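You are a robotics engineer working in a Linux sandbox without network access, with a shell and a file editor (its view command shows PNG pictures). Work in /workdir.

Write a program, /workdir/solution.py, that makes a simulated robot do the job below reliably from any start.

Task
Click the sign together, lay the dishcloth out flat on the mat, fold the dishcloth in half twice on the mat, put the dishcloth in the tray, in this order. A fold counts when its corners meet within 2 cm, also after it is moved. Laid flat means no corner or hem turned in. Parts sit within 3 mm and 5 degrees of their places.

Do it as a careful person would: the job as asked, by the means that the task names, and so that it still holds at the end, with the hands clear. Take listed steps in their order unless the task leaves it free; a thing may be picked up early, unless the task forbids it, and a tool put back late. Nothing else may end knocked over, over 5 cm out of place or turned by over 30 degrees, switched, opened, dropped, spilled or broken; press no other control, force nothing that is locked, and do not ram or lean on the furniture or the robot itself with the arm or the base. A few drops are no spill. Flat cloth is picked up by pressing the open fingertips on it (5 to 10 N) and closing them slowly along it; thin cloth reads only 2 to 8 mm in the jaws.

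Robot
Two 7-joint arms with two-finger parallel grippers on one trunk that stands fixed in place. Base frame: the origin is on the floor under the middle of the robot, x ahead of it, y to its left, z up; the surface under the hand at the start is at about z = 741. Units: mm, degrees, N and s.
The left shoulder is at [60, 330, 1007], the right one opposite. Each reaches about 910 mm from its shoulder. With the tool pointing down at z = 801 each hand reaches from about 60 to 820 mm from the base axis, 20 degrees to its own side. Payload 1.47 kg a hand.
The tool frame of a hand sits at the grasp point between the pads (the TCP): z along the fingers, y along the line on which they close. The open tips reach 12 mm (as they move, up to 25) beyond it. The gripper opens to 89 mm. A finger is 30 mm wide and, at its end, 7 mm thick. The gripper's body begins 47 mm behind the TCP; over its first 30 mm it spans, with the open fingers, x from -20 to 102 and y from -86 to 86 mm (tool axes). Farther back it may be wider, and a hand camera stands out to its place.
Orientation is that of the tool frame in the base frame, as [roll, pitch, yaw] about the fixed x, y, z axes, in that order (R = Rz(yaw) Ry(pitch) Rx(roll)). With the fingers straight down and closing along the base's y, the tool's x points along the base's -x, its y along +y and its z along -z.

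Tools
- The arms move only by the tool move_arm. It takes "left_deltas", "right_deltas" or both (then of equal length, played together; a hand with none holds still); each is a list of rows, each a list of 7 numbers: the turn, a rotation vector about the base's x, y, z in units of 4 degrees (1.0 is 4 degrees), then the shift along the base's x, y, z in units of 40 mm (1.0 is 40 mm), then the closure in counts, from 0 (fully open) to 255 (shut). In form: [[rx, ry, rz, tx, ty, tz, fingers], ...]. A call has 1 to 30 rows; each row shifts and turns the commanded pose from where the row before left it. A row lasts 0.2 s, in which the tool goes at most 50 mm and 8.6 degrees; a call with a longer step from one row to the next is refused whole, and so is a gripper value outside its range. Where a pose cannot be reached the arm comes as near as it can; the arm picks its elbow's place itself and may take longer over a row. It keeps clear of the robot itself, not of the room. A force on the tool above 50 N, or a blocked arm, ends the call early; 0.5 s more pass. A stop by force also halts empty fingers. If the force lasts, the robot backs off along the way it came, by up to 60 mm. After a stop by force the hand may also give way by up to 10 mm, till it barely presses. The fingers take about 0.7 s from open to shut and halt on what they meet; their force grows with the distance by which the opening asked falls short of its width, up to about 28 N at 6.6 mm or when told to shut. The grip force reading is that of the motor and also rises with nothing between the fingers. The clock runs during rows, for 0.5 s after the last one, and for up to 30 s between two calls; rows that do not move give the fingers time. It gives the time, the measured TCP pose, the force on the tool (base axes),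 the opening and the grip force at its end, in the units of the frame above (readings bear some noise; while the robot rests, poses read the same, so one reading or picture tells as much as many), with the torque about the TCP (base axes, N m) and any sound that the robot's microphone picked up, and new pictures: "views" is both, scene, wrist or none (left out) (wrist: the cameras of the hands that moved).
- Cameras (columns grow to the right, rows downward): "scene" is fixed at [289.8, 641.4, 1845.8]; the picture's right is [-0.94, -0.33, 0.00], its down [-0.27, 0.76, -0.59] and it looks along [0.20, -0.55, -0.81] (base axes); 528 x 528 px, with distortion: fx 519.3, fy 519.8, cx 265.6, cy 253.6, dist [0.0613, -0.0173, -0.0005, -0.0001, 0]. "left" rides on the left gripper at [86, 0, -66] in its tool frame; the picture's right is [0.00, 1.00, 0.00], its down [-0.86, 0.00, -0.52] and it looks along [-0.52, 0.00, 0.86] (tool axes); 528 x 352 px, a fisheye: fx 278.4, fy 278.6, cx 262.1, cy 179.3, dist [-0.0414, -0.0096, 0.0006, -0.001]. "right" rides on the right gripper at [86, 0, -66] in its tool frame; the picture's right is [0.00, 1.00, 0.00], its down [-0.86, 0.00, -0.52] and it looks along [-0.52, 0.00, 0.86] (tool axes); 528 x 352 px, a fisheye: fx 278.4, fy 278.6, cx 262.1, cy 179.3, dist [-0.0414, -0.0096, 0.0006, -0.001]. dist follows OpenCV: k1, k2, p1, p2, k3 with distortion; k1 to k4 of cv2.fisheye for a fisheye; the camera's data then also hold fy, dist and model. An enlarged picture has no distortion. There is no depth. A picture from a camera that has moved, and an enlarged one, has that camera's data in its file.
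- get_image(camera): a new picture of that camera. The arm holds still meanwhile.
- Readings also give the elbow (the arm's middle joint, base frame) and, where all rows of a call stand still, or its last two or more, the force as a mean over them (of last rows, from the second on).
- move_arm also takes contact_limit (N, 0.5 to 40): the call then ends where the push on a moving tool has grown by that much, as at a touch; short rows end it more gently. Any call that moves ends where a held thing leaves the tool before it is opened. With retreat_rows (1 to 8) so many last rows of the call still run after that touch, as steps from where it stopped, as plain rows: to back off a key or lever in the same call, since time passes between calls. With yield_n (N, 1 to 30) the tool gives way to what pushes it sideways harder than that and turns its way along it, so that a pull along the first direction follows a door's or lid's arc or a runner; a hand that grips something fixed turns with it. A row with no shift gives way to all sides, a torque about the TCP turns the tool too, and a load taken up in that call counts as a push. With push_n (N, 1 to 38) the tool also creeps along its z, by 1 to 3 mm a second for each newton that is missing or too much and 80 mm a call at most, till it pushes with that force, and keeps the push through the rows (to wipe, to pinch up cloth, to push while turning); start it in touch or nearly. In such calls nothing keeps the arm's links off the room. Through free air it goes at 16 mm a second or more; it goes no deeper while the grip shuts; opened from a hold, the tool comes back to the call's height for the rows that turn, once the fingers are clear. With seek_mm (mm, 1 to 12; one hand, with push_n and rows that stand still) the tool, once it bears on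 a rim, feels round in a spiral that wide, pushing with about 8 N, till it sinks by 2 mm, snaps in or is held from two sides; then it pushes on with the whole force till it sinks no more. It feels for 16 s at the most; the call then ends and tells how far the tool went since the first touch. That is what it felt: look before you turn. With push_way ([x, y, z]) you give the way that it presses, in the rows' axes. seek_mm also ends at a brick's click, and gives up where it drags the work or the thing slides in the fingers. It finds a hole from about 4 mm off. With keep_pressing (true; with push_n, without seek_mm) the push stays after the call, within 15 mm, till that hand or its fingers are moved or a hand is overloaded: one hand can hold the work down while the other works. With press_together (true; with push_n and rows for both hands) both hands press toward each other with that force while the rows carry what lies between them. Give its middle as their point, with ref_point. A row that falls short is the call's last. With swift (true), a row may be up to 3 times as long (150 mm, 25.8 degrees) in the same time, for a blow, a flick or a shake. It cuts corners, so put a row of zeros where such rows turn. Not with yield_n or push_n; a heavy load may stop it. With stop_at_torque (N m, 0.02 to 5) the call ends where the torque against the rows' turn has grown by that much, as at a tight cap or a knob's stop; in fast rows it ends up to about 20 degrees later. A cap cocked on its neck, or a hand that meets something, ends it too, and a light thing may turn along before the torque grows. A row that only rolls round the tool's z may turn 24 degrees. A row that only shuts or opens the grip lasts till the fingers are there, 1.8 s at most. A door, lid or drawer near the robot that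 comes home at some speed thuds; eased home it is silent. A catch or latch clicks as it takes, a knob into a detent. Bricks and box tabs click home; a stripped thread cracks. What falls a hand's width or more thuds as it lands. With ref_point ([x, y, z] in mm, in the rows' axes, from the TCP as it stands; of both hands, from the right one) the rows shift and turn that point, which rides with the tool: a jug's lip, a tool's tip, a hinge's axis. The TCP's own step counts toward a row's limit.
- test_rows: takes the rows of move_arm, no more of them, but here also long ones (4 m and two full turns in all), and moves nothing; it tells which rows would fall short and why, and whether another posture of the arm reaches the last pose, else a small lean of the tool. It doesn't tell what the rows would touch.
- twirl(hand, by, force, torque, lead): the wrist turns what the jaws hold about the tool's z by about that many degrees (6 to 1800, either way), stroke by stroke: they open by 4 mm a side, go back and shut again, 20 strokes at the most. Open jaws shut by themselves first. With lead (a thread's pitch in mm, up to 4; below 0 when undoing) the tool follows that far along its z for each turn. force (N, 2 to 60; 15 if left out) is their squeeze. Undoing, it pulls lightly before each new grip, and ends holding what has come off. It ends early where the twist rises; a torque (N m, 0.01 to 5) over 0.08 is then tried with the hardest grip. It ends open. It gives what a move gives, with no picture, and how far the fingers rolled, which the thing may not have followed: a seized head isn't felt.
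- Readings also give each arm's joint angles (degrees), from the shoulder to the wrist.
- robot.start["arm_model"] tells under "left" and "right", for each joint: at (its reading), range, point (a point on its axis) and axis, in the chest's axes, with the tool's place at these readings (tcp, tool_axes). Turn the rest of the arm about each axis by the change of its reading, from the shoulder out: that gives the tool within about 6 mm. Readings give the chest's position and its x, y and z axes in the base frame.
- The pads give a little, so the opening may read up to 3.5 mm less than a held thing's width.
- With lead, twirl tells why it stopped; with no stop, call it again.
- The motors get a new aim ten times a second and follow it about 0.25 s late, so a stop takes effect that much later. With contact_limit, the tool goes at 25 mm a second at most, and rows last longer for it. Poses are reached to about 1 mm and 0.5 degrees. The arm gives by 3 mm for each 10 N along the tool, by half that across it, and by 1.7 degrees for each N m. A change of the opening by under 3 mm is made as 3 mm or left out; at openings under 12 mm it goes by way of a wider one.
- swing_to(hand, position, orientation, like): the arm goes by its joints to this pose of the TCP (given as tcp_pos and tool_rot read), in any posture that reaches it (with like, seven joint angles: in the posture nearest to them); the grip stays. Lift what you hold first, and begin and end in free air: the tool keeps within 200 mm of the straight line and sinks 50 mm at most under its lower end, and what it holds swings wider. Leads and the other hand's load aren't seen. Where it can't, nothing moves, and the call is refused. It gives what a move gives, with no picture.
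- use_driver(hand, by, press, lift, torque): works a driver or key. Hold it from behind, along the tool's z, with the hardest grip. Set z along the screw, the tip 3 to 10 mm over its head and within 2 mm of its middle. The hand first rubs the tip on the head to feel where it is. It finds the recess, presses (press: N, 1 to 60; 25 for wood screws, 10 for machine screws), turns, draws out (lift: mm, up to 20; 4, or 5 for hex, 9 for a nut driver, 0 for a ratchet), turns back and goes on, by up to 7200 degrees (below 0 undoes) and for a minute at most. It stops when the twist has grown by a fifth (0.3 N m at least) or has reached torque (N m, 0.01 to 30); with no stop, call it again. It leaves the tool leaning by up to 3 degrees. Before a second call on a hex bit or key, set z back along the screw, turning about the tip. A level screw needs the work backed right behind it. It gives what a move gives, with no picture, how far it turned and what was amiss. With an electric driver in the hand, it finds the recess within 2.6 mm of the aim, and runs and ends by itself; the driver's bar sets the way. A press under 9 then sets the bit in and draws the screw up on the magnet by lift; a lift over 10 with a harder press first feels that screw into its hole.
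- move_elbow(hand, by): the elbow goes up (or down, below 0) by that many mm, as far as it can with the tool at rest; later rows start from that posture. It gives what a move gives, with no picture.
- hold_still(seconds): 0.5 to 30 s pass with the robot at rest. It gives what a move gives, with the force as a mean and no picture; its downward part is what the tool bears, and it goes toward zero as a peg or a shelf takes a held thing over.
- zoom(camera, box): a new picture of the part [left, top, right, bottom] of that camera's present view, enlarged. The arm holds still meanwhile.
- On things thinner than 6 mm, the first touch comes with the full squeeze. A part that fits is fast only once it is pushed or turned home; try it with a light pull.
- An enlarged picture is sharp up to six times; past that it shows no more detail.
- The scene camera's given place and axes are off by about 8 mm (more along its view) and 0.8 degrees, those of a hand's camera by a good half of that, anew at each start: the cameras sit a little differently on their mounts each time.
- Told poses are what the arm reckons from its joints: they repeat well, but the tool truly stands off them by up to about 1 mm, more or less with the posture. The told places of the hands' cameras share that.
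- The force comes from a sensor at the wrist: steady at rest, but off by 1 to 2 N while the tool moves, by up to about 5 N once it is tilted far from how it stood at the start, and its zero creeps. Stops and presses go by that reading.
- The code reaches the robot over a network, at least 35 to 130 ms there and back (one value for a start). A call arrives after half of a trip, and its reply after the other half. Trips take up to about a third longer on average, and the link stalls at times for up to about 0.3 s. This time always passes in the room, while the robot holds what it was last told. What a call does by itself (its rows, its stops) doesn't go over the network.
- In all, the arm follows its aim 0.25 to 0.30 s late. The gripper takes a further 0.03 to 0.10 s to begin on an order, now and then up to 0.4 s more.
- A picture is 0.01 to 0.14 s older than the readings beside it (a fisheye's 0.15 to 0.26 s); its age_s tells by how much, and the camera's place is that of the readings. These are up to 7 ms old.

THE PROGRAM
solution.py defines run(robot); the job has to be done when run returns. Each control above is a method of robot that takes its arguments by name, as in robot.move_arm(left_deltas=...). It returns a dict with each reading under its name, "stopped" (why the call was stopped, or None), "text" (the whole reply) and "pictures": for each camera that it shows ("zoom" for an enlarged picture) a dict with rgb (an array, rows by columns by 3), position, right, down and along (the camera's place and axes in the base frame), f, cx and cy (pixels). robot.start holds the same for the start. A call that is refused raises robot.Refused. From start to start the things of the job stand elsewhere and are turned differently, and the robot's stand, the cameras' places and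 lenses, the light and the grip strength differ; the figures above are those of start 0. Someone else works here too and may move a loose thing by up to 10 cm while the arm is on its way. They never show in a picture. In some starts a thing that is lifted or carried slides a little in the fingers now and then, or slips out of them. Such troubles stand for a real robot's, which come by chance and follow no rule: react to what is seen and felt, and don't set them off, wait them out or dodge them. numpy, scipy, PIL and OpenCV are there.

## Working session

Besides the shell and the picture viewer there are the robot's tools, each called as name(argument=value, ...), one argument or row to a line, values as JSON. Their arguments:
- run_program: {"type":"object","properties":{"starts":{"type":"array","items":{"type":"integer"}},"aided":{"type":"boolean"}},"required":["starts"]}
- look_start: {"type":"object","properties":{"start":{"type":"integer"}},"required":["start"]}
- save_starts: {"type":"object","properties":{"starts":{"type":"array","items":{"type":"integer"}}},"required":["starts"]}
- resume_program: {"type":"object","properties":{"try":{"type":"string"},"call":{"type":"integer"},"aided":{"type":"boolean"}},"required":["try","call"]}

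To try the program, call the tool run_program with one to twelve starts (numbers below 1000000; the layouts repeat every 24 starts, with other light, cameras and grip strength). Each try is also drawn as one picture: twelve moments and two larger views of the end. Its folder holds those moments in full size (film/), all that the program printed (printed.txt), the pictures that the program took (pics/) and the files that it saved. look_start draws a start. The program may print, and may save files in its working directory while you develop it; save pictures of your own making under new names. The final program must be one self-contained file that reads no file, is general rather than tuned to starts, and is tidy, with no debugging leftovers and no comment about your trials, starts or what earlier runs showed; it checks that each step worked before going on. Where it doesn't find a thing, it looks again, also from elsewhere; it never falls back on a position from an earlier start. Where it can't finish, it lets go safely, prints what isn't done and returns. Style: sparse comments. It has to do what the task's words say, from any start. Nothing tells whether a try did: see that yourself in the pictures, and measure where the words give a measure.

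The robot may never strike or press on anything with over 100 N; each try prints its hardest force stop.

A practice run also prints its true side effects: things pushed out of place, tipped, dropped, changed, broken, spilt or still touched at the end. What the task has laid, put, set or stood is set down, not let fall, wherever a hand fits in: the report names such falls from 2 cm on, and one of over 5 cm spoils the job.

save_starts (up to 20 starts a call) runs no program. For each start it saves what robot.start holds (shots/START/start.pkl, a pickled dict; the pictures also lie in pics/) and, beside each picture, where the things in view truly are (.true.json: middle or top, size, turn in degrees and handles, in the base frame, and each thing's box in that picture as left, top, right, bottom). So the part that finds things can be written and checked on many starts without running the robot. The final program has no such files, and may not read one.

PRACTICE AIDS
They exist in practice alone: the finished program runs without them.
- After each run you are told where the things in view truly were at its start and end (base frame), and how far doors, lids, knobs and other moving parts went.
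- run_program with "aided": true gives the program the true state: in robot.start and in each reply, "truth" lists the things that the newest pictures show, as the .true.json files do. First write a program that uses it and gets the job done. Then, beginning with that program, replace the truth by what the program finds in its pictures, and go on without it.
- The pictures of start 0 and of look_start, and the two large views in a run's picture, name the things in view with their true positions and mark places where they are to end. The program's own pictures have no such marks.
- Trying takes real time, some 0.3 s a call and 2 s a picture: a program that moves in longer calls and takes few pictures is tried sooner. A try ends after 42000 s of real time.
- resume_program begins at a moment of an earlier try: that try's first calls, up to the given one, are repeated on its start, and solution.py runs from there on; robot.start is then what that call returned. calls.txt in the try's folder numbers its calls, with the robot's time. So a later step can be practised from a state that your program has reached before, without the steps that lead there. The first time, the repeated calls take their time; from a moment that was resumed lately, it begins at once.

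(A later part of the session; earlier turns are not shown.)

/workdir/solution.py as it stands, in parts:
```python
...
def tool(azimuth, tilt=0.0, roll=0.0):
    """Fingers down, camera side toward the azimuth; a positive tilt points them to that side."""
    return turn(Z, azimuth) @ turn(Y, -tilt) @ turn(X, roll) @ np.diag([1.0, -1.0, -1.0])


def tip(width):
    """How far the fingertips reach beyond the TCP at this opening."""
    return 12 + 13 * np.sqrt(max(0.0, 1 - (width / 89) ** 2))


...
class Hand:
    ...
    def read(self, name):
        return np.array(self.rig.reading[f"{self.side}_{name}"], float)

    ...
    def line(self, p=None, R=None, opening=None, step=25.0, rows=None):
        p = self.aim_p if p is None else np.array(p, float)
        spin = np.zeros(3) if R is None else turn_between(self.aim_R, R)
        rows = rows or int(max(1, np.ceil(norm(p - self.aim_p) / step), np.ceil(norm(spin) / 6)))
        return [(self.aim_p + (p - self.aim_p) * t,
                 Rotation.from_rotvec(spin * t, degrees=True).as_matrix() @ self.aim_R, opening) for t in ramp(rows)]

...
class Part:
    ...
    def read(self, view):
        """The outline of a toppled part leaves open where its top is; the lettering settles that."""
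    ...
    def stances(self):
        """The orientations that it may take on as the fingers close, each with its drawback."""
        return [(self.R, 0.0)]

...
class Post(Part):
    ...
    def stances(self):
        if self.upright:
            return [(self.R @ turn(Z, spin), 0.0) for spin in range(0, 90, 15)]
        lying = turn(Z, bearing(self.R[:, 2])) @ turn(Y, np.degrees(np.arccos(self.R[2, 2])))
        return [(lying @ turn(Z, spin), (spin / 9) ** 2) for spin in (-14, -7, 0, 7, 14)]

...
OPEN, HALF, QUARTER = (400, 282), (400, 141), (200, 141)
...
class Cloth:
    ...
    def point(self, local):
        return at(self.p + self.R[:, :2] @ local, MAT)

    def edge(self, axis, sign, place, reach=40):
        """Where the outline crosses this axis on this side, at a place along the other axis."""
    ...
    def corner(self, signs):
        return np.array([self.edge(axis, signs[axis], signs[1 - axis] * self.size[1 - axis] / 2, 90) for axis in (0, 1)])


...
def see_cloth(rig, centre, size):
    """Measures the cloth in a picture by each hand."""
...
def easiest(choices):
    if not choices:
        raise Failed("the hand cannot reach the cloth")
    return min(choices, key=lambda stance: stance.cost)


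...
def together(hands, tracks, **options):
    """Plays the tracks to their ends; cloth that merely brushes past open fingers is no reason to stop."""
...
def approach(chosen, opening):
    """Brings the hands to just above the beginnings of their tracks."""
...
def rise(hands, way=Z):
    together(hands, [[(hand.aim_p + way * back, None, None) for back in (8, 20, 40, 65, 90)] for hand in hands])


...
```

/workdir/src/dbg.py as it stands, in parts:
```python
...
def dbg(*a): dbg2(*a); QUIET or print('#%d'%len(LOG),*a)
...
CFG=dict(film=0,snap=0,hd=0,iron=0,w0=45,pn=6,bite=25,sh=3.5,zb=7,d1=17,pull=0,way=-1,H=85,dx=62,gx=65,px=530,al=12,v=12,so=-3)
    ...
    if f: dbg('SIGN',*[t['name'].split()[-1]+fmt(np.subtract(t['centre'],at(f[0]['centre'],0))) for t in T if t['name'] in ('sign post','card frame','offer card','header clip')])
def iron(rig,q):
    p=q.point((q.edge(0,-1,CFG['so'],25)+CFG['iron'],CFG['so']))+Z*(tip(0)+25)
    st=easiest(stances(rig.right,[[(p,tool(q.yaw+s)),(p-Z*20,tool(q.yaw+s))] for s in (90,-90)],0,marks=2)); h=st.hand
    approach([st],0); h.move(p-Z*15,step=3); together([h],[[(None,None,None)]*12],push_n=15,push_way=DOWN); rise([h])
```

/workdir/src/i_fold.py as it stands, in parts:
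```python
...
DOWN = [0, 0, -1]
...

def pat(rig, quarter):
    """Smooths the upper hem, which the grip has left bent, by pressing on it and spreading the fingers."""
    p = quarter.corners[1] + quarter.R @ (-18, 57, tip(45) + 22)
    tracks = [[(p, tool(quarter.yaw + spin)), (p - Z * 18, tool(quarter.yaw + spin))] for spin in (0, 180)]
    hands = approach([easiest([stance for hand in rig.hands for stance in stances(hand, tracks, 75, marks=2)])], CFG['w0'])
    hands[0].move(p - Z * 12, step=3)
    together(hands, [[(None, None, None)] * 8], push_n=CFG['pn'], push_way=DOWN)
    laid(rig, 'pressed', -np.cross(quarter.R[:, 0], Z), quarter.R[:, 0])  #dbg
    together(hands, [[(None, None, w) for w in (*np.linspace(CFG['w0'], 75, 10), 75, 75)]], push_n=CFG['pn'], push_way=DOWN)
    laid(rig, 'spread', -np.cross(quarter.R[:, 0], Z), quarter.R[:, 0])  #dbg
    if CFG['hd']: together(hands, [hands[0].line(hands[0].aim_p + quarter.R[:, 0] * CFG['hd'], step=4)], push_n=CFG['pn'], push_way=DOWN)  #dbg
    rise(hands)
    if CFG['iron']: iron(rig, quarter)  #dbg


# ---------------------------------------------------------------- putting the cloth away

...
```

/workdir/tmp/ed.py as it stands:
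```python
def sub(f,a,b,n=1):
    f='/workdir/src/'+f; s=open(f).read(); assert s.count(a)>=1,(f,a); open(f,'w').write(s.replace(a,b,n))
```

```bash
cd /workdir && cat src/f_plan.py; cat tmp/c5.py; cat tmp/t_tr.py
```

```text
# ---------------------------------------------------------------- choosing grips

HOVER = 50.0


def compose(pose, local):
    return pose[0] + pose[1] @ local[0], pose[1] @ local[1]


def opening_for(width):
    return float(np.clip(width + 15, 28, 89))


def effort(hand, grips, poses, part=None):
    """How hard each grip is in each pose, infinite if impossible: as the part is taken, or as the given part is held."""
    cost, free = np.full((len(grips), len(poses)), np.inf), []
    for (i, grip), (j, pose) in itertools.product(enumerate(grips), enumerate(poses)):
        p, R = compose(pose, grip.hold if part else grip.take)
        if norm(p - 240 * R[:, 2] - hand.chain.shoulder) > 760 or R[2, 2] > -0.1:
            continue
        balls = hand.shape(p + np.outer((0, 0.4, 1), Z * HOVER), np.tile(R, (3, 1, 1)), opening_for(grip.width))
        above = balls[0, :, 2] - balls[0, :, 3] - TABLE
        gap = hand.rig.clearance(balls, [part], floor=False).min()
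        if gap > 2 and above.min() > -1 and above[balls[0, :, 3] > 8].min() > 5:
            free.append((i, j, p, R, max(0, 6 - gap) / 2))
    if free:
        i, j, p, R, tight = map(np.array, zip(*free))
        q, strain = hand.chain.postures(p, R)
        strain = np.maximum(strain, hand.chain.solve(p + Z * HOVER, R, q, relax=0)[1])
        clear = hand.rig.clearance(hand.chain.links(q), [part]) > 10
        cost[i, j] = np.where((strain < 25) & clear, strain + tight, np.inf)
    return cost


def best_few(hand, grips, cost, count):
    order = np.argsort(cost)[:min(count, np.isfinite(cost).sum())]
    return hand, [grips[i] for i in order], np.array(cost)[order]


def cheapest(ways, poses, part):
    """For each pose, the (cost, hand, grip) that brings the part there best."""
    best = [(np.inf, None, None)] * len(poses)
    for hand, grips, cost in ways:
        total = effort(hand, grips, poses, part) + cost[:, None]
        for j in range(len(poses) if grips else 0):
            if total[:, j].min() < best[j][0]:
                best[j] = total[:, j].min(), hand, grips[total[:, j].argmin()]
    return best


def seating(hand, part, grips, seats, count):
    """The few of these grips that bring the part to one of its seats most easily."""
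    return best_few(hand, grips, effort(hand, grips, seats, part).min(1) + [grip.drawback for grip in grips], count)


def plan(rig, part, seats, spot):
    """Hand, grip, pose and whether that is a seat or only a step toward one on the spot; None if no hand can take the part."""
    grips, rests = part.grips(), part.rests(spot)
    costs = [effort(hand, grips, [part.pose])[:, 0] + [grip.drawback for grip in grips] for hand in rig.hands]

    def takes(suitable, count):
        return [best_few(hand, grips, np.where(suitable, cost, np.inf), count) for hand, cost in zip(rig.hands, costs)]

    plans = [(*way, pose, True) for way, pose in zip(cheapest(takes([grip.firm for grip in grips], 20), seats, part), seats)]
    if min(way[0] for way in plans) > 9 and rests:
        finals = [grip for grip in type(part)(*rests[0]).grips() if grip.firm and grip.drawback < 2]
        onward = [seating(hand, part, finals, seats, 4) for hand in rig.hands]
        rise = np.array([rests[0][1][2] @ grip.hold[1] for grip in grips])
        first = cheapest(takes((rise[:, 0] > -0.7) & (rise[:, 2] < -0.45), 8), rests, part)
        for (cost, hand, grip), then, pose in zip(first, cheapest(onward, rests, part), rests):
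            plans.append((0.6 * (cost + then[0]) + 5, hand, grip, pose, False))
    if min(way[0] for way in plans) > 25 and rests:
        shifts = part.shifts(spot)
        plans += [(25 + cost, hand, grip, pose, False) for (cost, hand, grip), pose in zip(cheapest(takes(True, 8), shifts, part), shifts)]
    best = min(plans, key=lambda way: way[0])
    return best[1:] if best[0] < 60 else None


def carrying(card, pinched, goal):
    """The track on which a tool, given in the card's frame, lifts the flat card and brings it to the goal."""
    (p, R), spin = card.pose, turn_between(card.R, goal[1])
    high, end = card.centre + Z * 60, Card(*goal).centre
    way = [(card.centre + Z * z, R) for z in (0, 3, 8, 16, 28, 44, 60)]
    way += [(high + (end - high) * t, Rotation.from_rotvec(spin * t, degrees=True).as_matrix() @ R)
            for t in ease(int(6 + max(norm(spin) / 3, norm(end - high) / 10)))]
    return [compose((centre - R[:, 2] * card.height / 2, R), pinched) for centre, R in way]


def plan_hand_over(rig, card, seats, spot):
    """Stances of the giving and the taking hand, the place where they meet, the new grip and its seat; None if there are none."""
    (p, R), top, goals, pinches, offers = card.pose, bearing(card.R[:, 2]), [], [], []
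    for shift, spin in itertools.product((0 * Y, 90 * Y, -90 * Y), range(-180, 180, 30)):
        held_out = turn(heading(top + spin - 90), 20) @ turn(Z, spin) @ R
        goals.append((spot + shift + Z * 85 - held_out[:, 2] * card.height / 2, held_out))
    for spin, tilt in ((0, 14), (0, 25), (180, -14), (180, -25), (0, -12), (180, 12)):
        axes = tool(top + spin, tilt)
        pinches.append((R.T @ (card.centre - p - axes[:, 2] * tip(84) + axes[:, 0] * 15 * np.sign(tilt)), R.T @ axes))
    finals = [grip for grip in Card(0 * Z, np.eye(3)).grips() if np.allclose(grip.take[1], grip.hold[1])]
    for hand in rig.hands:
        for (cost, _, grip), goal in zip(cheapest([seating(hand, card, finals, seats, 12)], goals, card), goals):
            offers += [(cost + norm(turn_between(R, goal[1])) / 40 + norm(goal[0] - p) / 150, hand, grip, goal)] if grip else []
    for _, taker, grip, goal in sorted(offers, key=lambda offer: offer[0])[:25]:
        takes = stances(taker, [[compose(goal, grip.hold)]], 28, 0, 1, [card])
        gives = stances(taker.other, [carrying(card, pinched, goal) for pinched in pinches], 89, np.array([0, 0, 0, 0, 3, 3]), 9, [card], 1)
        with contextlib.suppress(Failed):
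            pair = best_pair([give._replace(bodies=give.bodies[-1:]) for give in gives], takes, 25)
            return *pair, goal, grip, seats[effort(taker, [grip], seats, card)[0].argmin()]
    return None


def pressing_poses(hand, part):
    """Places, orientations and drawbacks with which the nearly shut fingertips can come to bear on the part; a post lies between them."""
    post, body, poses = type(part) is Post, part.pieces()[0], []
    length, spots = bearing(part.R[:, 2 if post else 0]), block((0, 22, -22), (0, 17, -17) if type(part) is Card else (0,), (0,))
    for spin, tilt, roll in itertools.product(range(0, 360, 180 if post else 30), (0, 25, -25, 45, -45, 60), (0, 20, -20, 35, -35, 50, -50)):
        R = tool(length + spin, tilt, roll)
        tips = block((-15, 15), (0,) if post else (-12, 12), (tip(10),)) @ R.T
        touch = np.average(tips, 0, np.exp(-tips[:, 2] / 2)) + post * turn(Z, length + spin) @ (0, 7 * sin(roll), 4 * abs(sin(roll)))
        awkward = abs(tilt) / 10 + abs(roll) / 6 + 6 * (abs(tilt) > 30 and type(part) is Card)
        poses += [(at(body.mean(0), body[:, 2].max()) + turn(Z, length) @ spot - touch, R, norm(spot) / 10 + awkward)
                  for spot in spots if R[2, 2] < -0.42]
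    p, R, cost = map(np.array, zip(*poses))
    for back in (0, 20, 40, 60):
        balls = hand.shape(p + lead(R) * back, R, 10)
        free = (hand.rig.clearance(balls, [part], floor=False) > 1) & ((balls[..., 2] - balls[..., 3])[:, balls[0, :, 3] > 8].min(1) > TABLE + 5)
        p, R, cost = p[free], R[free], cost[free]
        if not len(p):
            return p, R, cost
    few = cost.argsort()[np.unique(np.linspace(0, len(p) - 1, 250).astype(int))]
    few = few[hand.chain.postures(p[few], R[few])[1] < 15]
    return p[few], R[few], cost[few]


def way_out(rig, part, spot):
    """The stance in which the fingertips draw the part to where it lies freer."""
    shifts = np.array([heading(yaw) * length for yaw in range(0, 360, 10) for length in (45, 85, 125)])
    steps = np.linspace(0, shifts, 13).swapaxes(0, 1)
    gaps = rig.clearance(part.balls() + np.pad(steps, ((0, 0), (0, 0), (0, 1)))[:, :, None], [part], floor=False)
    ends = part.centre + shifts
    merit = np.minimum(gaps[:, -1], 70) - norm(ends - spot) / 4 - sum(np.maximum(0, 60 - norm(ends - place)) for place in rig.dragged)
    possible = (gaps.min(1) > np.minimum(gaps[:, 0], 6) - 1.5) & ((ends[:, :2] > rig.low + 60) & (ends[:, :2] < rig.high - 60)).all(1)
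    starts = {hand: pressing_poses(hand, part) for hand in rig.hands}
    for margin, i in itertools.product((7, 1), sorted(np.flatnonzero(possible), key=lambda i: -merit[i])[:40]):
        choices = []
        for hand, (places, tools, cost) in starts.items():
            fit = (np.abs(tools[:, 2, 1]) < 0.4) | (np.abs(tools[:, :, 1] @ unit(shifts[i])) < 0.2) | (type(part) is not Post)
            for step in steps[i, ::-3]:
                balls = hand.shape(places[fit] + step, tools[fit], 10)
                balls[..., 3] += (margin - 1) * (balls[..., 3] > 8)
                fit[fit] = rig.clearance(balls, [part], floor=False) > 1
            few = np.flatnonzero(fit)[:25]
            tracks = [[(p + step, R) for step in steps[i]] for p, R in zip(places[few], tools[few])]
            choices += stances(hand, tracks, 10, cost[few], 7, [part], 1) if tracks else []
        if choices:
            rig.dragged += [part.centre, ends[i]]
            return easiest(choices)
    raise Failed(f"no hand can get at the {part.name}")
import sys,glob,numpy as np
for r in sys.argv[1:]:
  for d in sorted(glob.glob('/workdir/runs/%s_start*'%r)):
    try: L=[l.split()[1:] for l in open(d+'/log.txt')]
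    except OSError: continue
    g=lambda k,n=None:[w for w in L if w and w[0]==k and (n is None or len(w)==n)]
    def t(f):
        try: return f()
        except (IndexError,ValueError,SyntaxError): return '-'
    F=lambda a:str(a).replace(' ','')
    lay=lambda k:[w for w in g(k,3) if w[2][0]=='y'][-1]
    Q=[w for w in g('quarter') if 'SPREAD' in w]; T=[w for w in g('tray') if 'SPREAD' in w]
    print(d.split('start')[-1],t(lambda:g('CFG')[0][1].replace('=','')),t(lambda:''.join(g('pinch')[-1][1:])),t(lambda:''.join([w for w in g('strip') if 'yaw' in w][-1][-2:])),t(lambda:g('far')[-1][1][0]),'p'+t(lambda:g('top')[-1][1]),'sc',' '.join('%.0f/%.0f'%(float(w[1]),float(w[2])) for w in g('scoop')),
      'O',t(lambda:F(eval(lay('open')[1])[2])),'drag',t(lambda:int(lay('brushed')[2][1:])-int(lay('open')[2][1:])),'Q',t(lambda:F(eval(Q[0][-3])[1:])),t(lambda:Q[0][-1]),'>',t(lambda:Q[-1][-3]),t(lambda:Q[-1][-1]),'T',t(lambda:T[-1][-3]),t(lambda:T[-1][-1]),t(lambda:T[-1][1]))
exec(open('/workdir/tmp/t_mc.py').read().split("if __name__=='__main__':\n  for k")[0])
def scene(tray,yaw,footp):
    rig=load(73); rig.fixtures['leaflet'].reverse(); foot=rig.parts[0]; d=np.array(footp)-foot.p; foot.place(np.array(footp,float),foot.R)
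    for b in rig.fixtures['leaflet']: b.centre=b.centre+d
    rig.mat=(rig.mat[0]+d,rig.mat[1]); rig.low=rig.low+[d[0],0]; rig.high=rig.high+[d[0],0]; rig.fixtures.pop('block',0); rig.fixtures.pop('carton',0)
    rig.tray=Box(at(tray,772),turn(Z,yaw),(412,280,64)); rig.fixtures['tray']=walls(rig.tray); return rig,foot
if __name__=='__main__':
  rig,foot=scene((510,-452),-3.5,(665,50,740))
  part=lying(np.array([642,-320,749.]),-8); rig.parts.append(part)
  grips=part.grips()
  for hand in rig.hands:
    c=effort(hand,grips,[part.pose])[:,0]
    for g,k in zip(grips,c):
        if np.isfinite(k): print(hand.side,round(k,1),g.width,round(g.drawback,1),compose(part.pose,g.take)[1].T.round(2).tolist())
  seat=compose(foot.pose,(np.array([32,0,14.]),np.eye(3))); seats=[(seat[0],seat[1]@turn(Z,s)) for s in part.spins]

  for g in grips:
    if g.width>40 and g.drawback<1.1:
        p,R=compose(part.pose,g.take); balls=rig.right.shape(p+np.outer((0,.4,1),Z*HOVER),np.tile(R,(3,1,1)),opening_for(g.width))
        print(R.T.round(2).tolist(),rig.clearance(balls,[part],floor=False).round(1),rig.right.chain.postures(p,R)[1].round(1))
  print(part.centre,part.R.round(2),[ (b.centre.round(),b.half.round()) for b in rig.fixtures['tray']])
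  g=[g for g in grips if g.width>40][0]; print(compose(part.pose,g.take), len(grips), sorted({(g.width,round(g.drawback,1)) for g in grips}))
```

```bash
cd /workdir; python3 tmp/c5.py 149 150 151
```

```text
72 so22,bite25 [2.4,2.4] [20,-6][5,-10] r p0 sc 8/7 8/7 O [4,-14,17] drag 4 Q [[0,-7,2],[2,-3,11]] 21 > [[20,-4,0],[0,-6,2],[1,-2,10]] 21 T [[13,-2,-5],[-12,-13,-20],[-16,-13,-16]] 33 m0.94
73 so22,bite30,psi6 [2.5,5.3] [1,-4][2,-4] l p19 sc 9/4 7/4 O [26,-24,15] drag 30 Q [[13,9,10],[28,-10,18]] 35 > [[1,-4,-2],[14,8,0],[25,-14,18]] 34 T [[-1,-3,-6],[10,1,3],[3,-12,-1]] 15 m0.88
74 so0,bite25,psi-6 [2.8,3.2] [-3,-9][7,-10] r p59 sc 8/6 4/4 O [28,-12,27] drag 8 Q [[21,3,5],[28,4,13]] 35 > [[-2,-9,0],[21,2,4],[28,4,12]] 34 T [[1,1,-2],[17,-1,-3],[11,0,-1]] 18 m0.93
75 so-22,bite25 [2.3,2.3] [0,-4][5,-6] r p25 sc 8/6 13/11 O [13,-14,18] drag 1 Q [[4,-2,2],[14,5,11]] 20 > [[0,-4,-1],[4,-2,2],[13,5,10]] 19 T [[-1,-5,-10],[-4,-7,-6],[-10,-9,-4]] 14 m0.88
76 so22,bite25,psi6 [2.3,2.3] [-3,1][1,-5] r p5 sc 8/6 8/6 O [0,-6,3] drag 1 Q [[-3,-1,0],[-1,-4,2]] 7 > [[-2,1,-2],[-3,-2,0],[-1,-5,2]] 7 T [[-4,0,-2],[-8,-7,-10],[-10,-8,-9]] 16 m0.94
77 so22,bite30 [2.4,2.4] [-1,-5][4,-6] r p0 sc 6/5 7/6 O [8,-5,12] drag 1 Q [[0,-3,2],[5,3,4]] 11 > [[0,-4,-1],[0,-3,2],[5,3,3]] 10 T [[-2,-3,-7],[-12,-14,-16],[-14,-13,-14]] 24 m0.94
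78 so0,bite25 [2.4,4.8] [0,-4][4,-7] l p0 sc 6/6 4/4 O [6,-5,15] drag 17 Q [[2,2,0],[5,0,12]] 16 > [[-1,-4,-2],[2,1,0],[5,0,8]] 12 T [[-1,-1,-4],[2,-3,-1],[-3,-7,-4]] 9 m0.91
79 so22,bite25,psi-6 [4.8,2.4] [-2,-5][6,-8] r p24 sc 6/6 8/6 O [7,-14,18] drag 1 Q [[3,-3,2],[7,2,11]] 17 > [[-1,-5,-1],[3,-2,2],[7,3,10]] 16 T [[-3,-1,-4],[-7,-10,-11],[-11,-10,-7]] 16 m0.90
80 so22,bite30 [2.4,5.2] [-2,-6][5,-7] r p0 sc 8/6 7/7 O [7,-13,17] drag 2 Q [[1,-3,2],[10,7,11]] 21 > [[-1,-5,-1],[1,-3,2],[9,7,10]] 20 T [[-2,-5,-9],[-12,-14,-13],[-17,-11,-8]] 23 m0.93
82 so-22,bite30 [2.4,2.4] [-1,-6][4,-7] r p0 sc 6/6 4/4 O [6,-9,16] drag 2 Q [[2,-1,2],[6,-3,10]] 13 > [[0,-6,-1],[2,-2,2],[5,-4,9]] 11 T [[1,-1,-4],[2,-3,-1],[-1,-4,-1]] 5 m0.85
83 so0,bite30,psi6 [2.5,2.5] [1,2][2,-2] l p0 sc 9/4 4/4 O [39,-58,45] drag 31 Q [[4,11,1],[17,-6,21]] 29 > [[1,2,-1],[3,10,0],[19,-3,19]] 29 T [[-2,-2,-3],[4,-2,0],[4,-5,-1]] 7 m0.87
85 so22,bite25,psi-6 [2.3,2.3] [-4,-10][7,-9] r p13 sc 8/7 8/5 O [12,-16,19] drag 0 Q [[6,-4,2],[12,-7,13]] 20 > [[-3,-9,0],[5,-4,2],[12,-6,12]] 19 T [[-3,-3,-6],[-2,-9,-11],[-2,-9,-8]] 14 m0.90
72 o142,off0,zb7,pn6 [2.7,2.7] [-1,-3][3,-5] r p0 sc 8/6 6/3 O [11,-14,19] drag 1 Q [[9,-2,2],[11,-6,13]] 19 > [[-1,-3,-1],[9,-2,2],[10,-5,10]] 15 T [[-3,-2,-5],[9,-3,-3],[-11,-10,-12]] 23 m0.93
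73 o142,off5,zb10,pn6 [4.0,1.6] [7,-122][232,143] - p- sc  O - drag - Q - - > - - T - - -
74 o142,off0,zb7,pn3 [2.8,2.8] [-2,-5][4,-8] r p62 sc 6/6 4/4 O [6,-8,18] drag 2 Q [[3,-1,2],[5,0,11]] 14 > [[-2,-5,-1],[2,-2,2],[2,-1,9]] 12 T [[-1,0,-4],[3,-4,-5],[-1,-4,-4]] 7 m0.90
75 o142,off-5,zb10,pn6 [2.0,2.6] [1,-3][3,-6] r p26 sc 6/5 4/4 O [-8,-7,9] drag 1 Q [[-14,-3,0],[-9,3,3]] 15 > [[1,-3,-2],[-15,-4,0],[-12,2,6]] 17 T [[-3,-3,-6],[-10,-7,-8],[-11,-3,-2]] 15 m0.91
76 o150,off-5,zb7,pn6,w075 [4.3,2.3] [-2,-3][5,-7] r p2 sc 7/6 13/12 O [9,-6,14] drag 2 Q [[2,1,2],[12,11,10]] 23 > [[-2,-3,-1],[3,0,2],[12,10,9]] 22 T [[-5,-12,-14],[-1,-20,-9],[0,-11,-1]] 22 m0.97
77 o142,off5,zb10,pn3 [2.7,2.7] [-2,-6][3,-8] r p0 sc 8/7 7/5 O [8,-10,13] drag 2 Q [[4,-6,2],[10,3,11]] 18 > [[-1,-5,-1],[4,-6,2],[7,2,7]] 13 T [[-2,-2,-6],[-7,-14,-17],[-7,-8,-11]] 23 m0.92
78 o142,off-5,zb10,pn6 [2.0,3.2] [3,-4][5,-6] l p0 sc 9/4 8/4 O [1,-13,18] drag 0 Q [[-12,14,1],[-1,4,13]] 23 > [[4,-5,-1],[-12,14,0],[-3,8,8]] 24 T [[3,-5,-4],[-18,3,6],[-17,-6,8]] 24 m0.93
79 o150,off5,zb10,pn6,w075 [2.4,2.4] [-2,-2][3,-7] r p25 sc 8/7 12/6 O [5,-9,16] drag 2 Q [[1,-2,2],[8,7,10]] 18 > [[-2,-2,-1],[1,-1,2],[7,7,9]] 16 T [[-2,-3,-6],[-14,-10,-11],[-13,-5,-5]] 20 m0.93
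80 o142,off5,zb7,pn6 [3.2,1.6] - - p- sc  O - drag - Q - - > - - T - - -
83 o142,off0,zb7,pn6 [2.8,2.8] [-2,-2][4,-8] l p0 sc 8/6 7/3 O [6,-3,15] drag 28 Q [[3,2,9],[7,0,13]] 17 > [[0,-3,-1],[3,2,2],[6,1,8]] 12 T [[-2,-1,-3],[5,-1,0],[-1,-4,-4]] 8 m0.90
90 o142,off-5,zb7,pn3 [3.2,2.8] [56,-9][0,11] l p0 sc 6/3 5/4 O [32,-47,18] drag 39 Q [[14,-74,4],[28,-46,18]] 79 > [[63,-15,0],[5,-79,7],[15,-51,17]] 88 T [[62,5,15],[6,4,8],[9,-20,-2]] 64 m0.97
91 o142,off0,zb10,pn6 [2.7,2.7] [-2,-4][4,-9] l p48 sc 6/6 6/6 O [8,-3,16] drag 2 Q [[2,-1,1],[8,11,8]] 20 > [[-1,-4,-1],[2,-1,2],[8,11,6]] 19 T [[-4,-5,-8],[2,-9,-7],[3,-2,0]] 12 m0.89
72 snap1,iron7 [2.4,2.4] [2,-3][5,-4] r p0 sc 8/6 4/3 O [13,-19,18] drag 1 Q [[9,-2,1],[15,-6,13]] 21 > [[2,-3,-2],[10,-2,1],[11,-7,9]] 16 T [[-2,-2,-5],[8,-3,-2],[-16,-10,-13]] 27 m0.93
75 snap1,hd15 [4.0,2.3] [-1,-5][6,-8] r p24 sc 6/6 4/4 O [6,-14,20] drag 5 Q [[4,1,2],[6,1,14]] 17 > [[0,-5,-1],[3,-1,2],[5,2,9]] 13 T [[-2,-1,-4],[3,-4,-5],[0,-4,-2]] 7 m0.87
76 snap1,hd15 [3.3,2.3] [-2,-2][5,-8] r p1 sc 7/6 6/5 O [7,-5,15] drag 1 Q [[1,-1,2],[9,8,9]] 17 > [[-1,-2,-1],[1,-1,2],[8,8,7]] 16 T [[-2,-1,-2],[-7,-11,-10],[-6,-6,-2]] 17 m0.97
77 snap1,d110 [2.4,3.1] [0,-5][2,-7] r p0 sc 7/6 3/3 O [4,-8,17] drag 2 Q [[1,0,2],[9,11,8]] 20 > [[0,-5,-1],[1,0,2],[6,10,7]] 18 T [[-2,-4,-6],[3,0,1],[-8,-7,-7]] 16 m0.91
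79 snap1,iron7 [2.4,2.4] [-2,-2][6,-5] r p24 sc 8/6 7/4 O [10,-8,14] drag 0 Q [[5,-1,3],[10,-7,11]] 17 > [[-1,-2,-1],[6,-1,2],[6,-4,7]] 11 T [[-2,-1,-4],[7,0,1],[-5,-6,-9]] 17 m0.89
80 snap1,hd15 [2.4,4.0] [-1,-5][5,-7] r p0 sc 6/5 3/3 O [7,-36,31] drag 30 Q [[2,0,2],[15,-4,14]] 22 > [[0,-5,-1],[2,0,3],[1,-3,5]] 7 T [[0,-2,-5],[7,-1,1],[-4,-7,-6]] 15 m0.90
82 snap1,d110 [2.4,3.9] [0,-4][3,-6] r p0 sc 6/6 7/4 O [6,-3,16] drag 3 Q [[3,6,1],[8,13,10]] 22 > [[2,-4,-1],[2,6,1],[6,14,8]] 20 T [[-1,-5,-10],[-4,3,6],[-7,7,13]] 27 m0.88
85 snap1,d110 [5.2,2.3] [-1,-4][4,-8] r p15 sc 8/6 4/4 O [11,-5,17] drag 0 Q [[7,4,3],[11,-1,12]] 18 > [[-2,-5,-1],[6,3,1],[8,1,9]] 15 T [[-2,-1,-4],[6,0,1],[-3,-4,-5]] 12 m0.89
86 snap1,iron7 [2.5,2.5] [2,-7][5,-6] r p0 sc 7/6 4/4 O [10,-7,16] drag 3 Q [[3,0,2],[10,7,8]] 18 > [[2,-7,-1],[3,-1,2],[2,2,6]] 11 T [[-2,-4,-8],[5,-6,-3],[1,-4,0]] 9 m0.90
87 snap1,hd15 [2.6,2.6] [3,-7][4,-7] l p0 sc 9/7 O [4,-9,17] drag 24 Q [[0,-4,2],[4,-3,12]] 14 > [[3,-7,-1],[-5,-24,1],[-10,-32,7]] 34 T - - -
94 snap1,d110 [2.3,4.7] [-1,-5][5,-7] r p0 sc 8/6 5/4 O [18,3,11] drag 3 Q [[7,4,2],[13,10,4]] 22 > [[-1,-5,-1],[7,5,2],[10,10,5]] 19 T [[-3,-4,-7],[13,0,0],[4,-3,-2]] 18 m0.93
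95 snap1,iron7 [2.5,2.5] [-1,-6][6,-7] r p2 sc 8/6 3/3 O [9,-10,14] drag 1 Q [[4,-3,2],[13,7,10]] 21 > [[-1,-6,-1],[3,-3,2],[2,1,7]] 11 T [[-1,-2,-4],[11,0,0],[3,-4,-3]] 13 m0.86
```

```bash
cd /workdir && cat src/d_parts.py | head -230
```

```text
# ---------------------------------------------------------------- the parts of the sign

def tint(weights):
    """A likeness made of weighted sums of the logarithms of red, green and blue."""
    return lambda view: np.log(cv2.GaussianBlur(view.rgb, (0, 0), 0.7) + 4) @ np.float32(weights)


def gleam(view):
    """Steel differs from the ground in hue and is lighter than its own shadow; its highlights are cut off."""
    light = tint((0.4, 0.3, 0.3))(view)
    ground = np.log(cv2.medianBlur(np.uint8(view.rgb @ (0.4, 0.3, 0.3)), 151) + 4.0)
    return np.dstack([HUE(view), 0.95 * np.minimum(light - ground, 0.12)])


Grip = collections.namedtuple("Grip", "take hold width firm drawback")
WARM, RED, YELLOW, DARK = map(tint, ((1, 0, -1), (1, -1, 0), (0, 1, -1), (1, 0, -1.7)))
SOOTY = tint(((1, 3.5), (0, -3.5), (-1.7, 0)))
HUE = tint(np.kron(((1.5, 0.75), (0, -1.5), (-1.5, 0.75)), (1, -1)))
ANY = tint(np.kron(((0.3, 1, 0.5), (0.3, 0, -1), (0.3, -1, 0.5)), (1, -1)))


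class Part:
    """Its own x runs along it and its z points up in the finished sign; the origin is in the middle of its underside."""

    solid, handles, spins = [], [], (0, 180)
    travel, resists, takes, slack, leeway = 11, 6, 37, 0, (2.2, 2.5, 3, 6)
    shade, levels, core, lies, raised, facing = "black", (0.4,), 1, [(np.eye(3), 0)], 0, 0
    lettering = ()

    def __init__(self, p, R):
        self.holder, self.host, self.local = None, None, (np.array(p, float), R)
        self.confirmed, self.touches_cloth, self.fallen, self.fumbled, self.missed = False, False, False, 0, 0

    @property
    def pose(self):
        carrier = self.holder or self.host
        return self.local if carrier is None else (carrier.p + carrier.R @ self.local[0], carrier.R @ self.local[1])

    def place(self, p, R, holder=None, host=None):
        self.holder, self.host = holder, host
        carrier = holder or host
        self.local = (p, R) if carrier is None else (carrier.R.T @ (p - carrier.p), carrier.R.T @ R)

    p = property(lambda self: self.pose[0])
    R = property(lambda self: self.pose[1])
    height = property(lambda self: max(piece[:, 2].max() for piece in self.solid))
    centre = property(lambda self: self.p + self.R[:, 2] * self.height / 2)
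    crown = height
    upright = property(lambda self: self.R[2, 2] > 0.8)
    name = property(lambda self: type(self).__name__.lower())

    def stands_on(self, other):
        return self is other or (self.host is not None and self.host.stands_on(other))

    def sits_in(self, p, R):
        """Whether a push from above is all that it needs to take on this upright pose."""
        return (np.abs([*((self.p - p) @ R), np.degrees(np.arccos(min(1, self.R[2, 2])))]) < self.leeway).all()

    def pieces(self):
        return placed(self.solid, *self.pose)

    def boxes(self):
        return boxed(self.solid, *self.pose)

    def balls(self):
        balls = np.vstack([balls_in(piece.min(0) - 1, piece.max(0) + 1, 6) for piece in self.solid])
        return np.c_[balls[:, :3] @ self.local[1].T + self.local[0], balls[:, 3]]

    def marrow(self):
        """Points well inside it, in its own frame and about its centre."""
        boxes = boxed(self.solid, -Z * self.height / 2, np.eye(3))
        return np.vstack([Box(box.centre, box.R, np.maximum(1.4 * box.half, 2 * box.half - 5)).lattice()[::5] for box in boxes])

    def look(self):
        """The pieces whose outline shows in a picture, and the likeness that shows it."""
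        return self.solid, DARK

    def guesses(self):
        """The poses that a rough sighting leaves open."""
        return [(self.p + shift * np.cross(Z, self.R[:, 0]), self.R) for shift in (0, 5, -5)]

    def read(self, view):
        """The outline of a toppled part leaves open where its top is; the lettering settles that."""
        side = unit(view.origin - self.centre) @ self.R[:, 1]
        if self.lettering and self.R[2, 2] < 0.95 and abs(side) > 0.4:
            band = block(range(-18, 19), (np.sign(side) * self.solid[0][:, 1].max(),), self.lettering)
            bands = np.array([band, band * (1, 1, -1) + Z * self.height])
            lettered, blank = sample(self.look()[1](view), view.project(bands @ self.R.T + self.p)).std(1)
            if lettered < blank:
                self.place(2 * self.centre - self.p, self.R @ turn(Y, 180))

    def rests(self, spot):
        """Poses in which it can be put aside."""
        return [(spot, turn(Z, yaw)) for yaw in range(0, 360, 30)]

    def shifts(self, spot):
        """Poses in which a toppled part lies with its top toward the robot, so that a hand can stand it up."""
        spins = [turn(Z, yaw - bearing(self.R[:, 2])) for yaw in range(135, 226, 15) if abs(self.R[2, 2]) < 0.5]
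        return [(at(spot, self.centre[2] + 1) + spin @ (self.p - self.centre), spin @ self.R) for spin in spins]

    def stances(self):
        """The orientations that it may take on as the fingers close, each with its drawback."""
        return [(self.R, 0.0)]

    def leans(self):
        return range(-60, 61, 10)

    def grips(self):
        p, R = self.pose
        floor = min(piece[:, 2].min() for piece in self.pieces())
        grips = []
        for (middle, size, firm), (stance, drawback), axis in itertools.product(self.handles, self.stances(), range(3)):
            width = size[axis]
            if abs(stance[2, axis]) > 0.75 or width > 80:
                continue
            for y, lean in itertools.product((stance[:, axis], -stance[:, axis]), self.leans()):
                z = turn(y, lean) @ unit(y * y[2] - Z)
                axes = np.stack([np.cross(y, z), y, z], 1)
                tips = p + stance @ middle + 10 * z
                lowest = tips[2] - 15 * abs(axes[2, 0]) - (width / 2 + 12) * abs(y[2])
                tcp = tips + Z * max(0, floor + 1.3 - lowest) - tip(width) * z
                awkward = drawback + (width > 40) + 2 * (not firm) + (lean / 45) ** 2 * (self.name != "post")
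                grips.append(Grip((R.T @ (tcp - p), R.T @ axes), (stance.T @ (tcp - p), stance.T @ axes),
                                  width, firm and width < 40, awkward))
        return grips


class Foot(Part):
    solid = [block((-55, 55), (-27.5, 27.5), (0, 14)), *(barrel([(4.4, 14), (4.4, 25)], x) for x in (-32, 32))]
    face = np.vstack([block((d - 55, 55 - d), (d - 27.5, 27.5 - d), (z,)) for d, z in ((0.25, 11.3), (0.9, 13), (3, 14))])

    def look(self):
        return [self.face], WARM


class Post(Part):
    """Polished: only what faces up shows, for the rest mirrors the table."""

    solid = [barrel([(9, 0), (9, 60)]), barrel([(4.4, 60), (4.4, 68.5), (3, 71)])]
    handles = [((0, 0, 35), (18, 18, 71), True), ((0, 0, 14), (18, 18, 99), False), ((0, 0, 52), (18, 18, 99), False)]
    spins, shade, levels, core, lies = range(0, 360, 20), "steel", (0.8,), (0.85, 0.65, 1), [(turn(Y, 90), 0), (np.eye(3), 0.3)]
    slack, leeway = property(lambda self: 0 if self.upright else 0.6), (4, 4, 14, 6)

    def look(self):
        if self.upright:
            return self.solid, ANY
        up = self.R[2]
        side = unit(np.cross(up, Z))
        arc = [s * side * across + up * height for across, height in ((7.4, 3), (6.4, 6.4), (3.4, 8.3)) for s in (1, -1)]
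        return [np.array([q * scale + Z * z for q in arc for z in ends]) for scale, ends in ((1, (0, 60)), (0.55, (60, 70.5)))], gleam

    def guesses(self):
        ways = [self.R] if self.upright else [self.R, self.R @ turn(Y, 180)]
        return [(self.centre - R[:, 2] * back, R) for R in ways for back in ((35.5,) if self.upright else (18, 27, 36, 45))]

    def rests(self, spot):
        return [(spot + Z * 9 - heading(yaw) * 35, turn(Z, yaw) @ turn(Y, 90)) for yaw in range(0, 360, 30)]

    def stances(self):
        if self.upright:
            return [(self.R @ turn(Z, spin), 0.0) for spin in range(0, 90, 15)]
        lying = turn(Z, bearing(self.R[:, 2])) @ turn(Y, np.degrees(np.arccos(self.R[2, 2])))
        return [(lying @ turn(Z, spin), (spin / 9) ** 2) for spin in (-14, -7, 0, 7, 14)]

    def leans(self):
        return (-70, -55, 55, 70) if self.upright else (-35, -20, 0, 20, 35)


class Frame(Part):
    solid = [block((-46.7, 46.7), (-9.8, 9.8), (0, 17)), *(block((38 * s, 47 * s), (-4.4, 4.4), (17, 55.5)) for s in (1, -1))]
    handles = [((0, 0, 8.5), (94, 20, 17), True), *(((x, 0, 42), (9, 99, 99), False) for x in (42.5, -42.5))]
    crown, levels, lies = 17, (0.28, 0.6), [(np.eye(3), 0), (turn(X, 90), 0.15)]

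    def look(self):
        return self.solid, DARK if self.holder or self.host or self.R[2, 2] > 0.9 else SOOTY


class Card(Part):
    solid, travel, resists, takes = [block((-42, 42), (-0.8, 0.8), (0, 60))], 39, 22, 10
    handles, lettering = [((0, 0, 49), (84, 2, 99), True)], range(5, 14)
    shade, levels, lies, raised, facing = "yellow", (0.3, 0.6, 0.9), [(np.eye(3), 0), (turn(X, 90), 0.15)], 8, 0.5
    flat = property(lambda self: abs(self.R[2, 1]) > 0.99)
    in_block = property(lambda self: self.R[2, 2] > 0.98 and not (self.holder or self.host))

    def look(self):
        return [block((-42, 42), (-0.7, 0.7), (13 * self.in_block, 60))], YELLOW

    def rests(self, spot):
        return []

    def stances(self):
        if not self.in_block:
            return [(self.R, 0.0)]
        return [(turn(Z, bearing(self.R[:, 0])) @ turn(X, lean), (lean / 4) ** 2) for lean in (-6, -3, 0, 3, 6)]


class Clip(Part):
    solid, travel, resists, leeway = [block((-34.8, 34.8), (-5.9, 5.9), (0, 29.7))], 10, 9.5, (2.5, 4, 8, 10)
    handles, lettering = [((0, 0, 18), (70, 12, 99), True), ((0, 0, 15), (99, 99, 30), False)], range(21, 26)
    shade, levels, lies = "red", (0.5, 0.9), [(np.eye(3), 0), (turn(X, 90), 0.15)]

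    def look(self):
        return self.solid, RED


def neighbours(rig, part):
    return [box for other in rig.parts if other is not part for box in other.boxes()] + rig.fixtures.get("block", []) + rig.fixtures["tray"]


def screens(rig, part):
    """What may stand between a camera and this part."""
    return neighbours(rig, part) + [box for hand in rig.hands for box in boxed(fingers(hand.width) + PALM, hand.p, hand.R)]


def measure(rig, part, views, shift, twist, reaches=(8, 5, 3, 2, 1, 0.6), axes=np.eye(3)):
    """Fits the part and all on it to the pictures; it may shift and twist by about so much along the given axes."""
    (p, R), pivot, sights = part.pose, part.centre, []
    for member in (other for other in rig.parts if other.stands_on(part)):
        pieces, likeness = member.look()
        local = [(piece - pivot) @ axes for piece in placed(pieces, *member.pose)]
        sights += [(view, likeness(view), screens(rig, member), local) for view in views]
    p1, R1, support = fit(sights, pivot, axes, np.maximum([*shift, *twist], 0.01), reaches, part.slack)
    if support > 0.35:
        part.place(p1 + R1 @ axes.T @ (p - pivot), R1 @ axes.T @ R, part.holder, part.host)
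    return support


def calibrate(hand, foot):
```

```bash
cd /workdir && cp -r src tmp/src_151 && cd tmp && python3 - <<'E'
from ed import sub
s=open('../src/i_fold.py').read()
a=s.index('def pat(rig, quarter):'); b=s.index('# ---------------------------------------------------------------- putting the cloth away')
s=s[:a]+'''def pat(rig, quarter, local, push):
    """Presses the shut fingertips on a place of the folded cloth, which flattens its bends there."""
    p = quarter.point(local) + Z * (tip(0) + 22)
    tracks = [[(p - Z * down, tool(quarter.yaw + spin)) for down in (0, 18)] for spin in (90, -90)]
    hands = approach([easiest([stance for hand in rig.hands for stance in stances(hand, tracks, 0, marks=2)])], 0)
    together(hands, [hands[0].line(p - Z * 12, step=3)])
    together(hands, [[(None, None, None)] * 12], push_n=push, push_way=DOWN)
    rise(hands)


def smooth(rig, quarter):
    """Flattens the corners, which the grip has left bent, and the spine, where the next grip goes."""
    pat(rig, quarter, quarter.corner((1, -1)) + (-14, 14), CFG['pn'])
    pat(rig, quarter, (quarter.edge(0, -1, CFG['so'], 25) + 7, CFG['so']), 15)


'''+s[b:]
open('../src/i_fold.py','w').write(s)
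s=open('../src/dbg.py').read()
s=s[:s.index('def iron(rig,q):')]
open('../src/dbg.py','w').write(s)
sub('j_main.py','''    pat(rig, quarter)
    if CFG['hd'] or CFG['iron']: quarter = see_cloth(rig, place, QUARTER)  #dbg
''','''    smooth(rig, quarter)
    quarter = see_cloth(rig, place, QUARTER)
''')
E
cat ed.py; cd ..; cat > dev/cfgs.txt <<'E'
72 so=9
79 so=18
76 so=9
86 so=18
95 so=9
77 so=18
80 so=9
85 so=18
94 so=9
75 so=18
82 so=9
78 so=18
E
./mk.sh e69; grep -n "smooth\|def pat" solution.py
```

```text
def sub(f,a,b,n=1):
    f='/workdir/src/'+f; s=open(f).read(); assert s.count(a)>=1,(f,a); open(f,'w').write(s.replace(a,b,n))
2345:def pat(rig, quarter, local, push):
2355:def smooth(rig, quarter):
2450:    smooth(rig, quarter)
```

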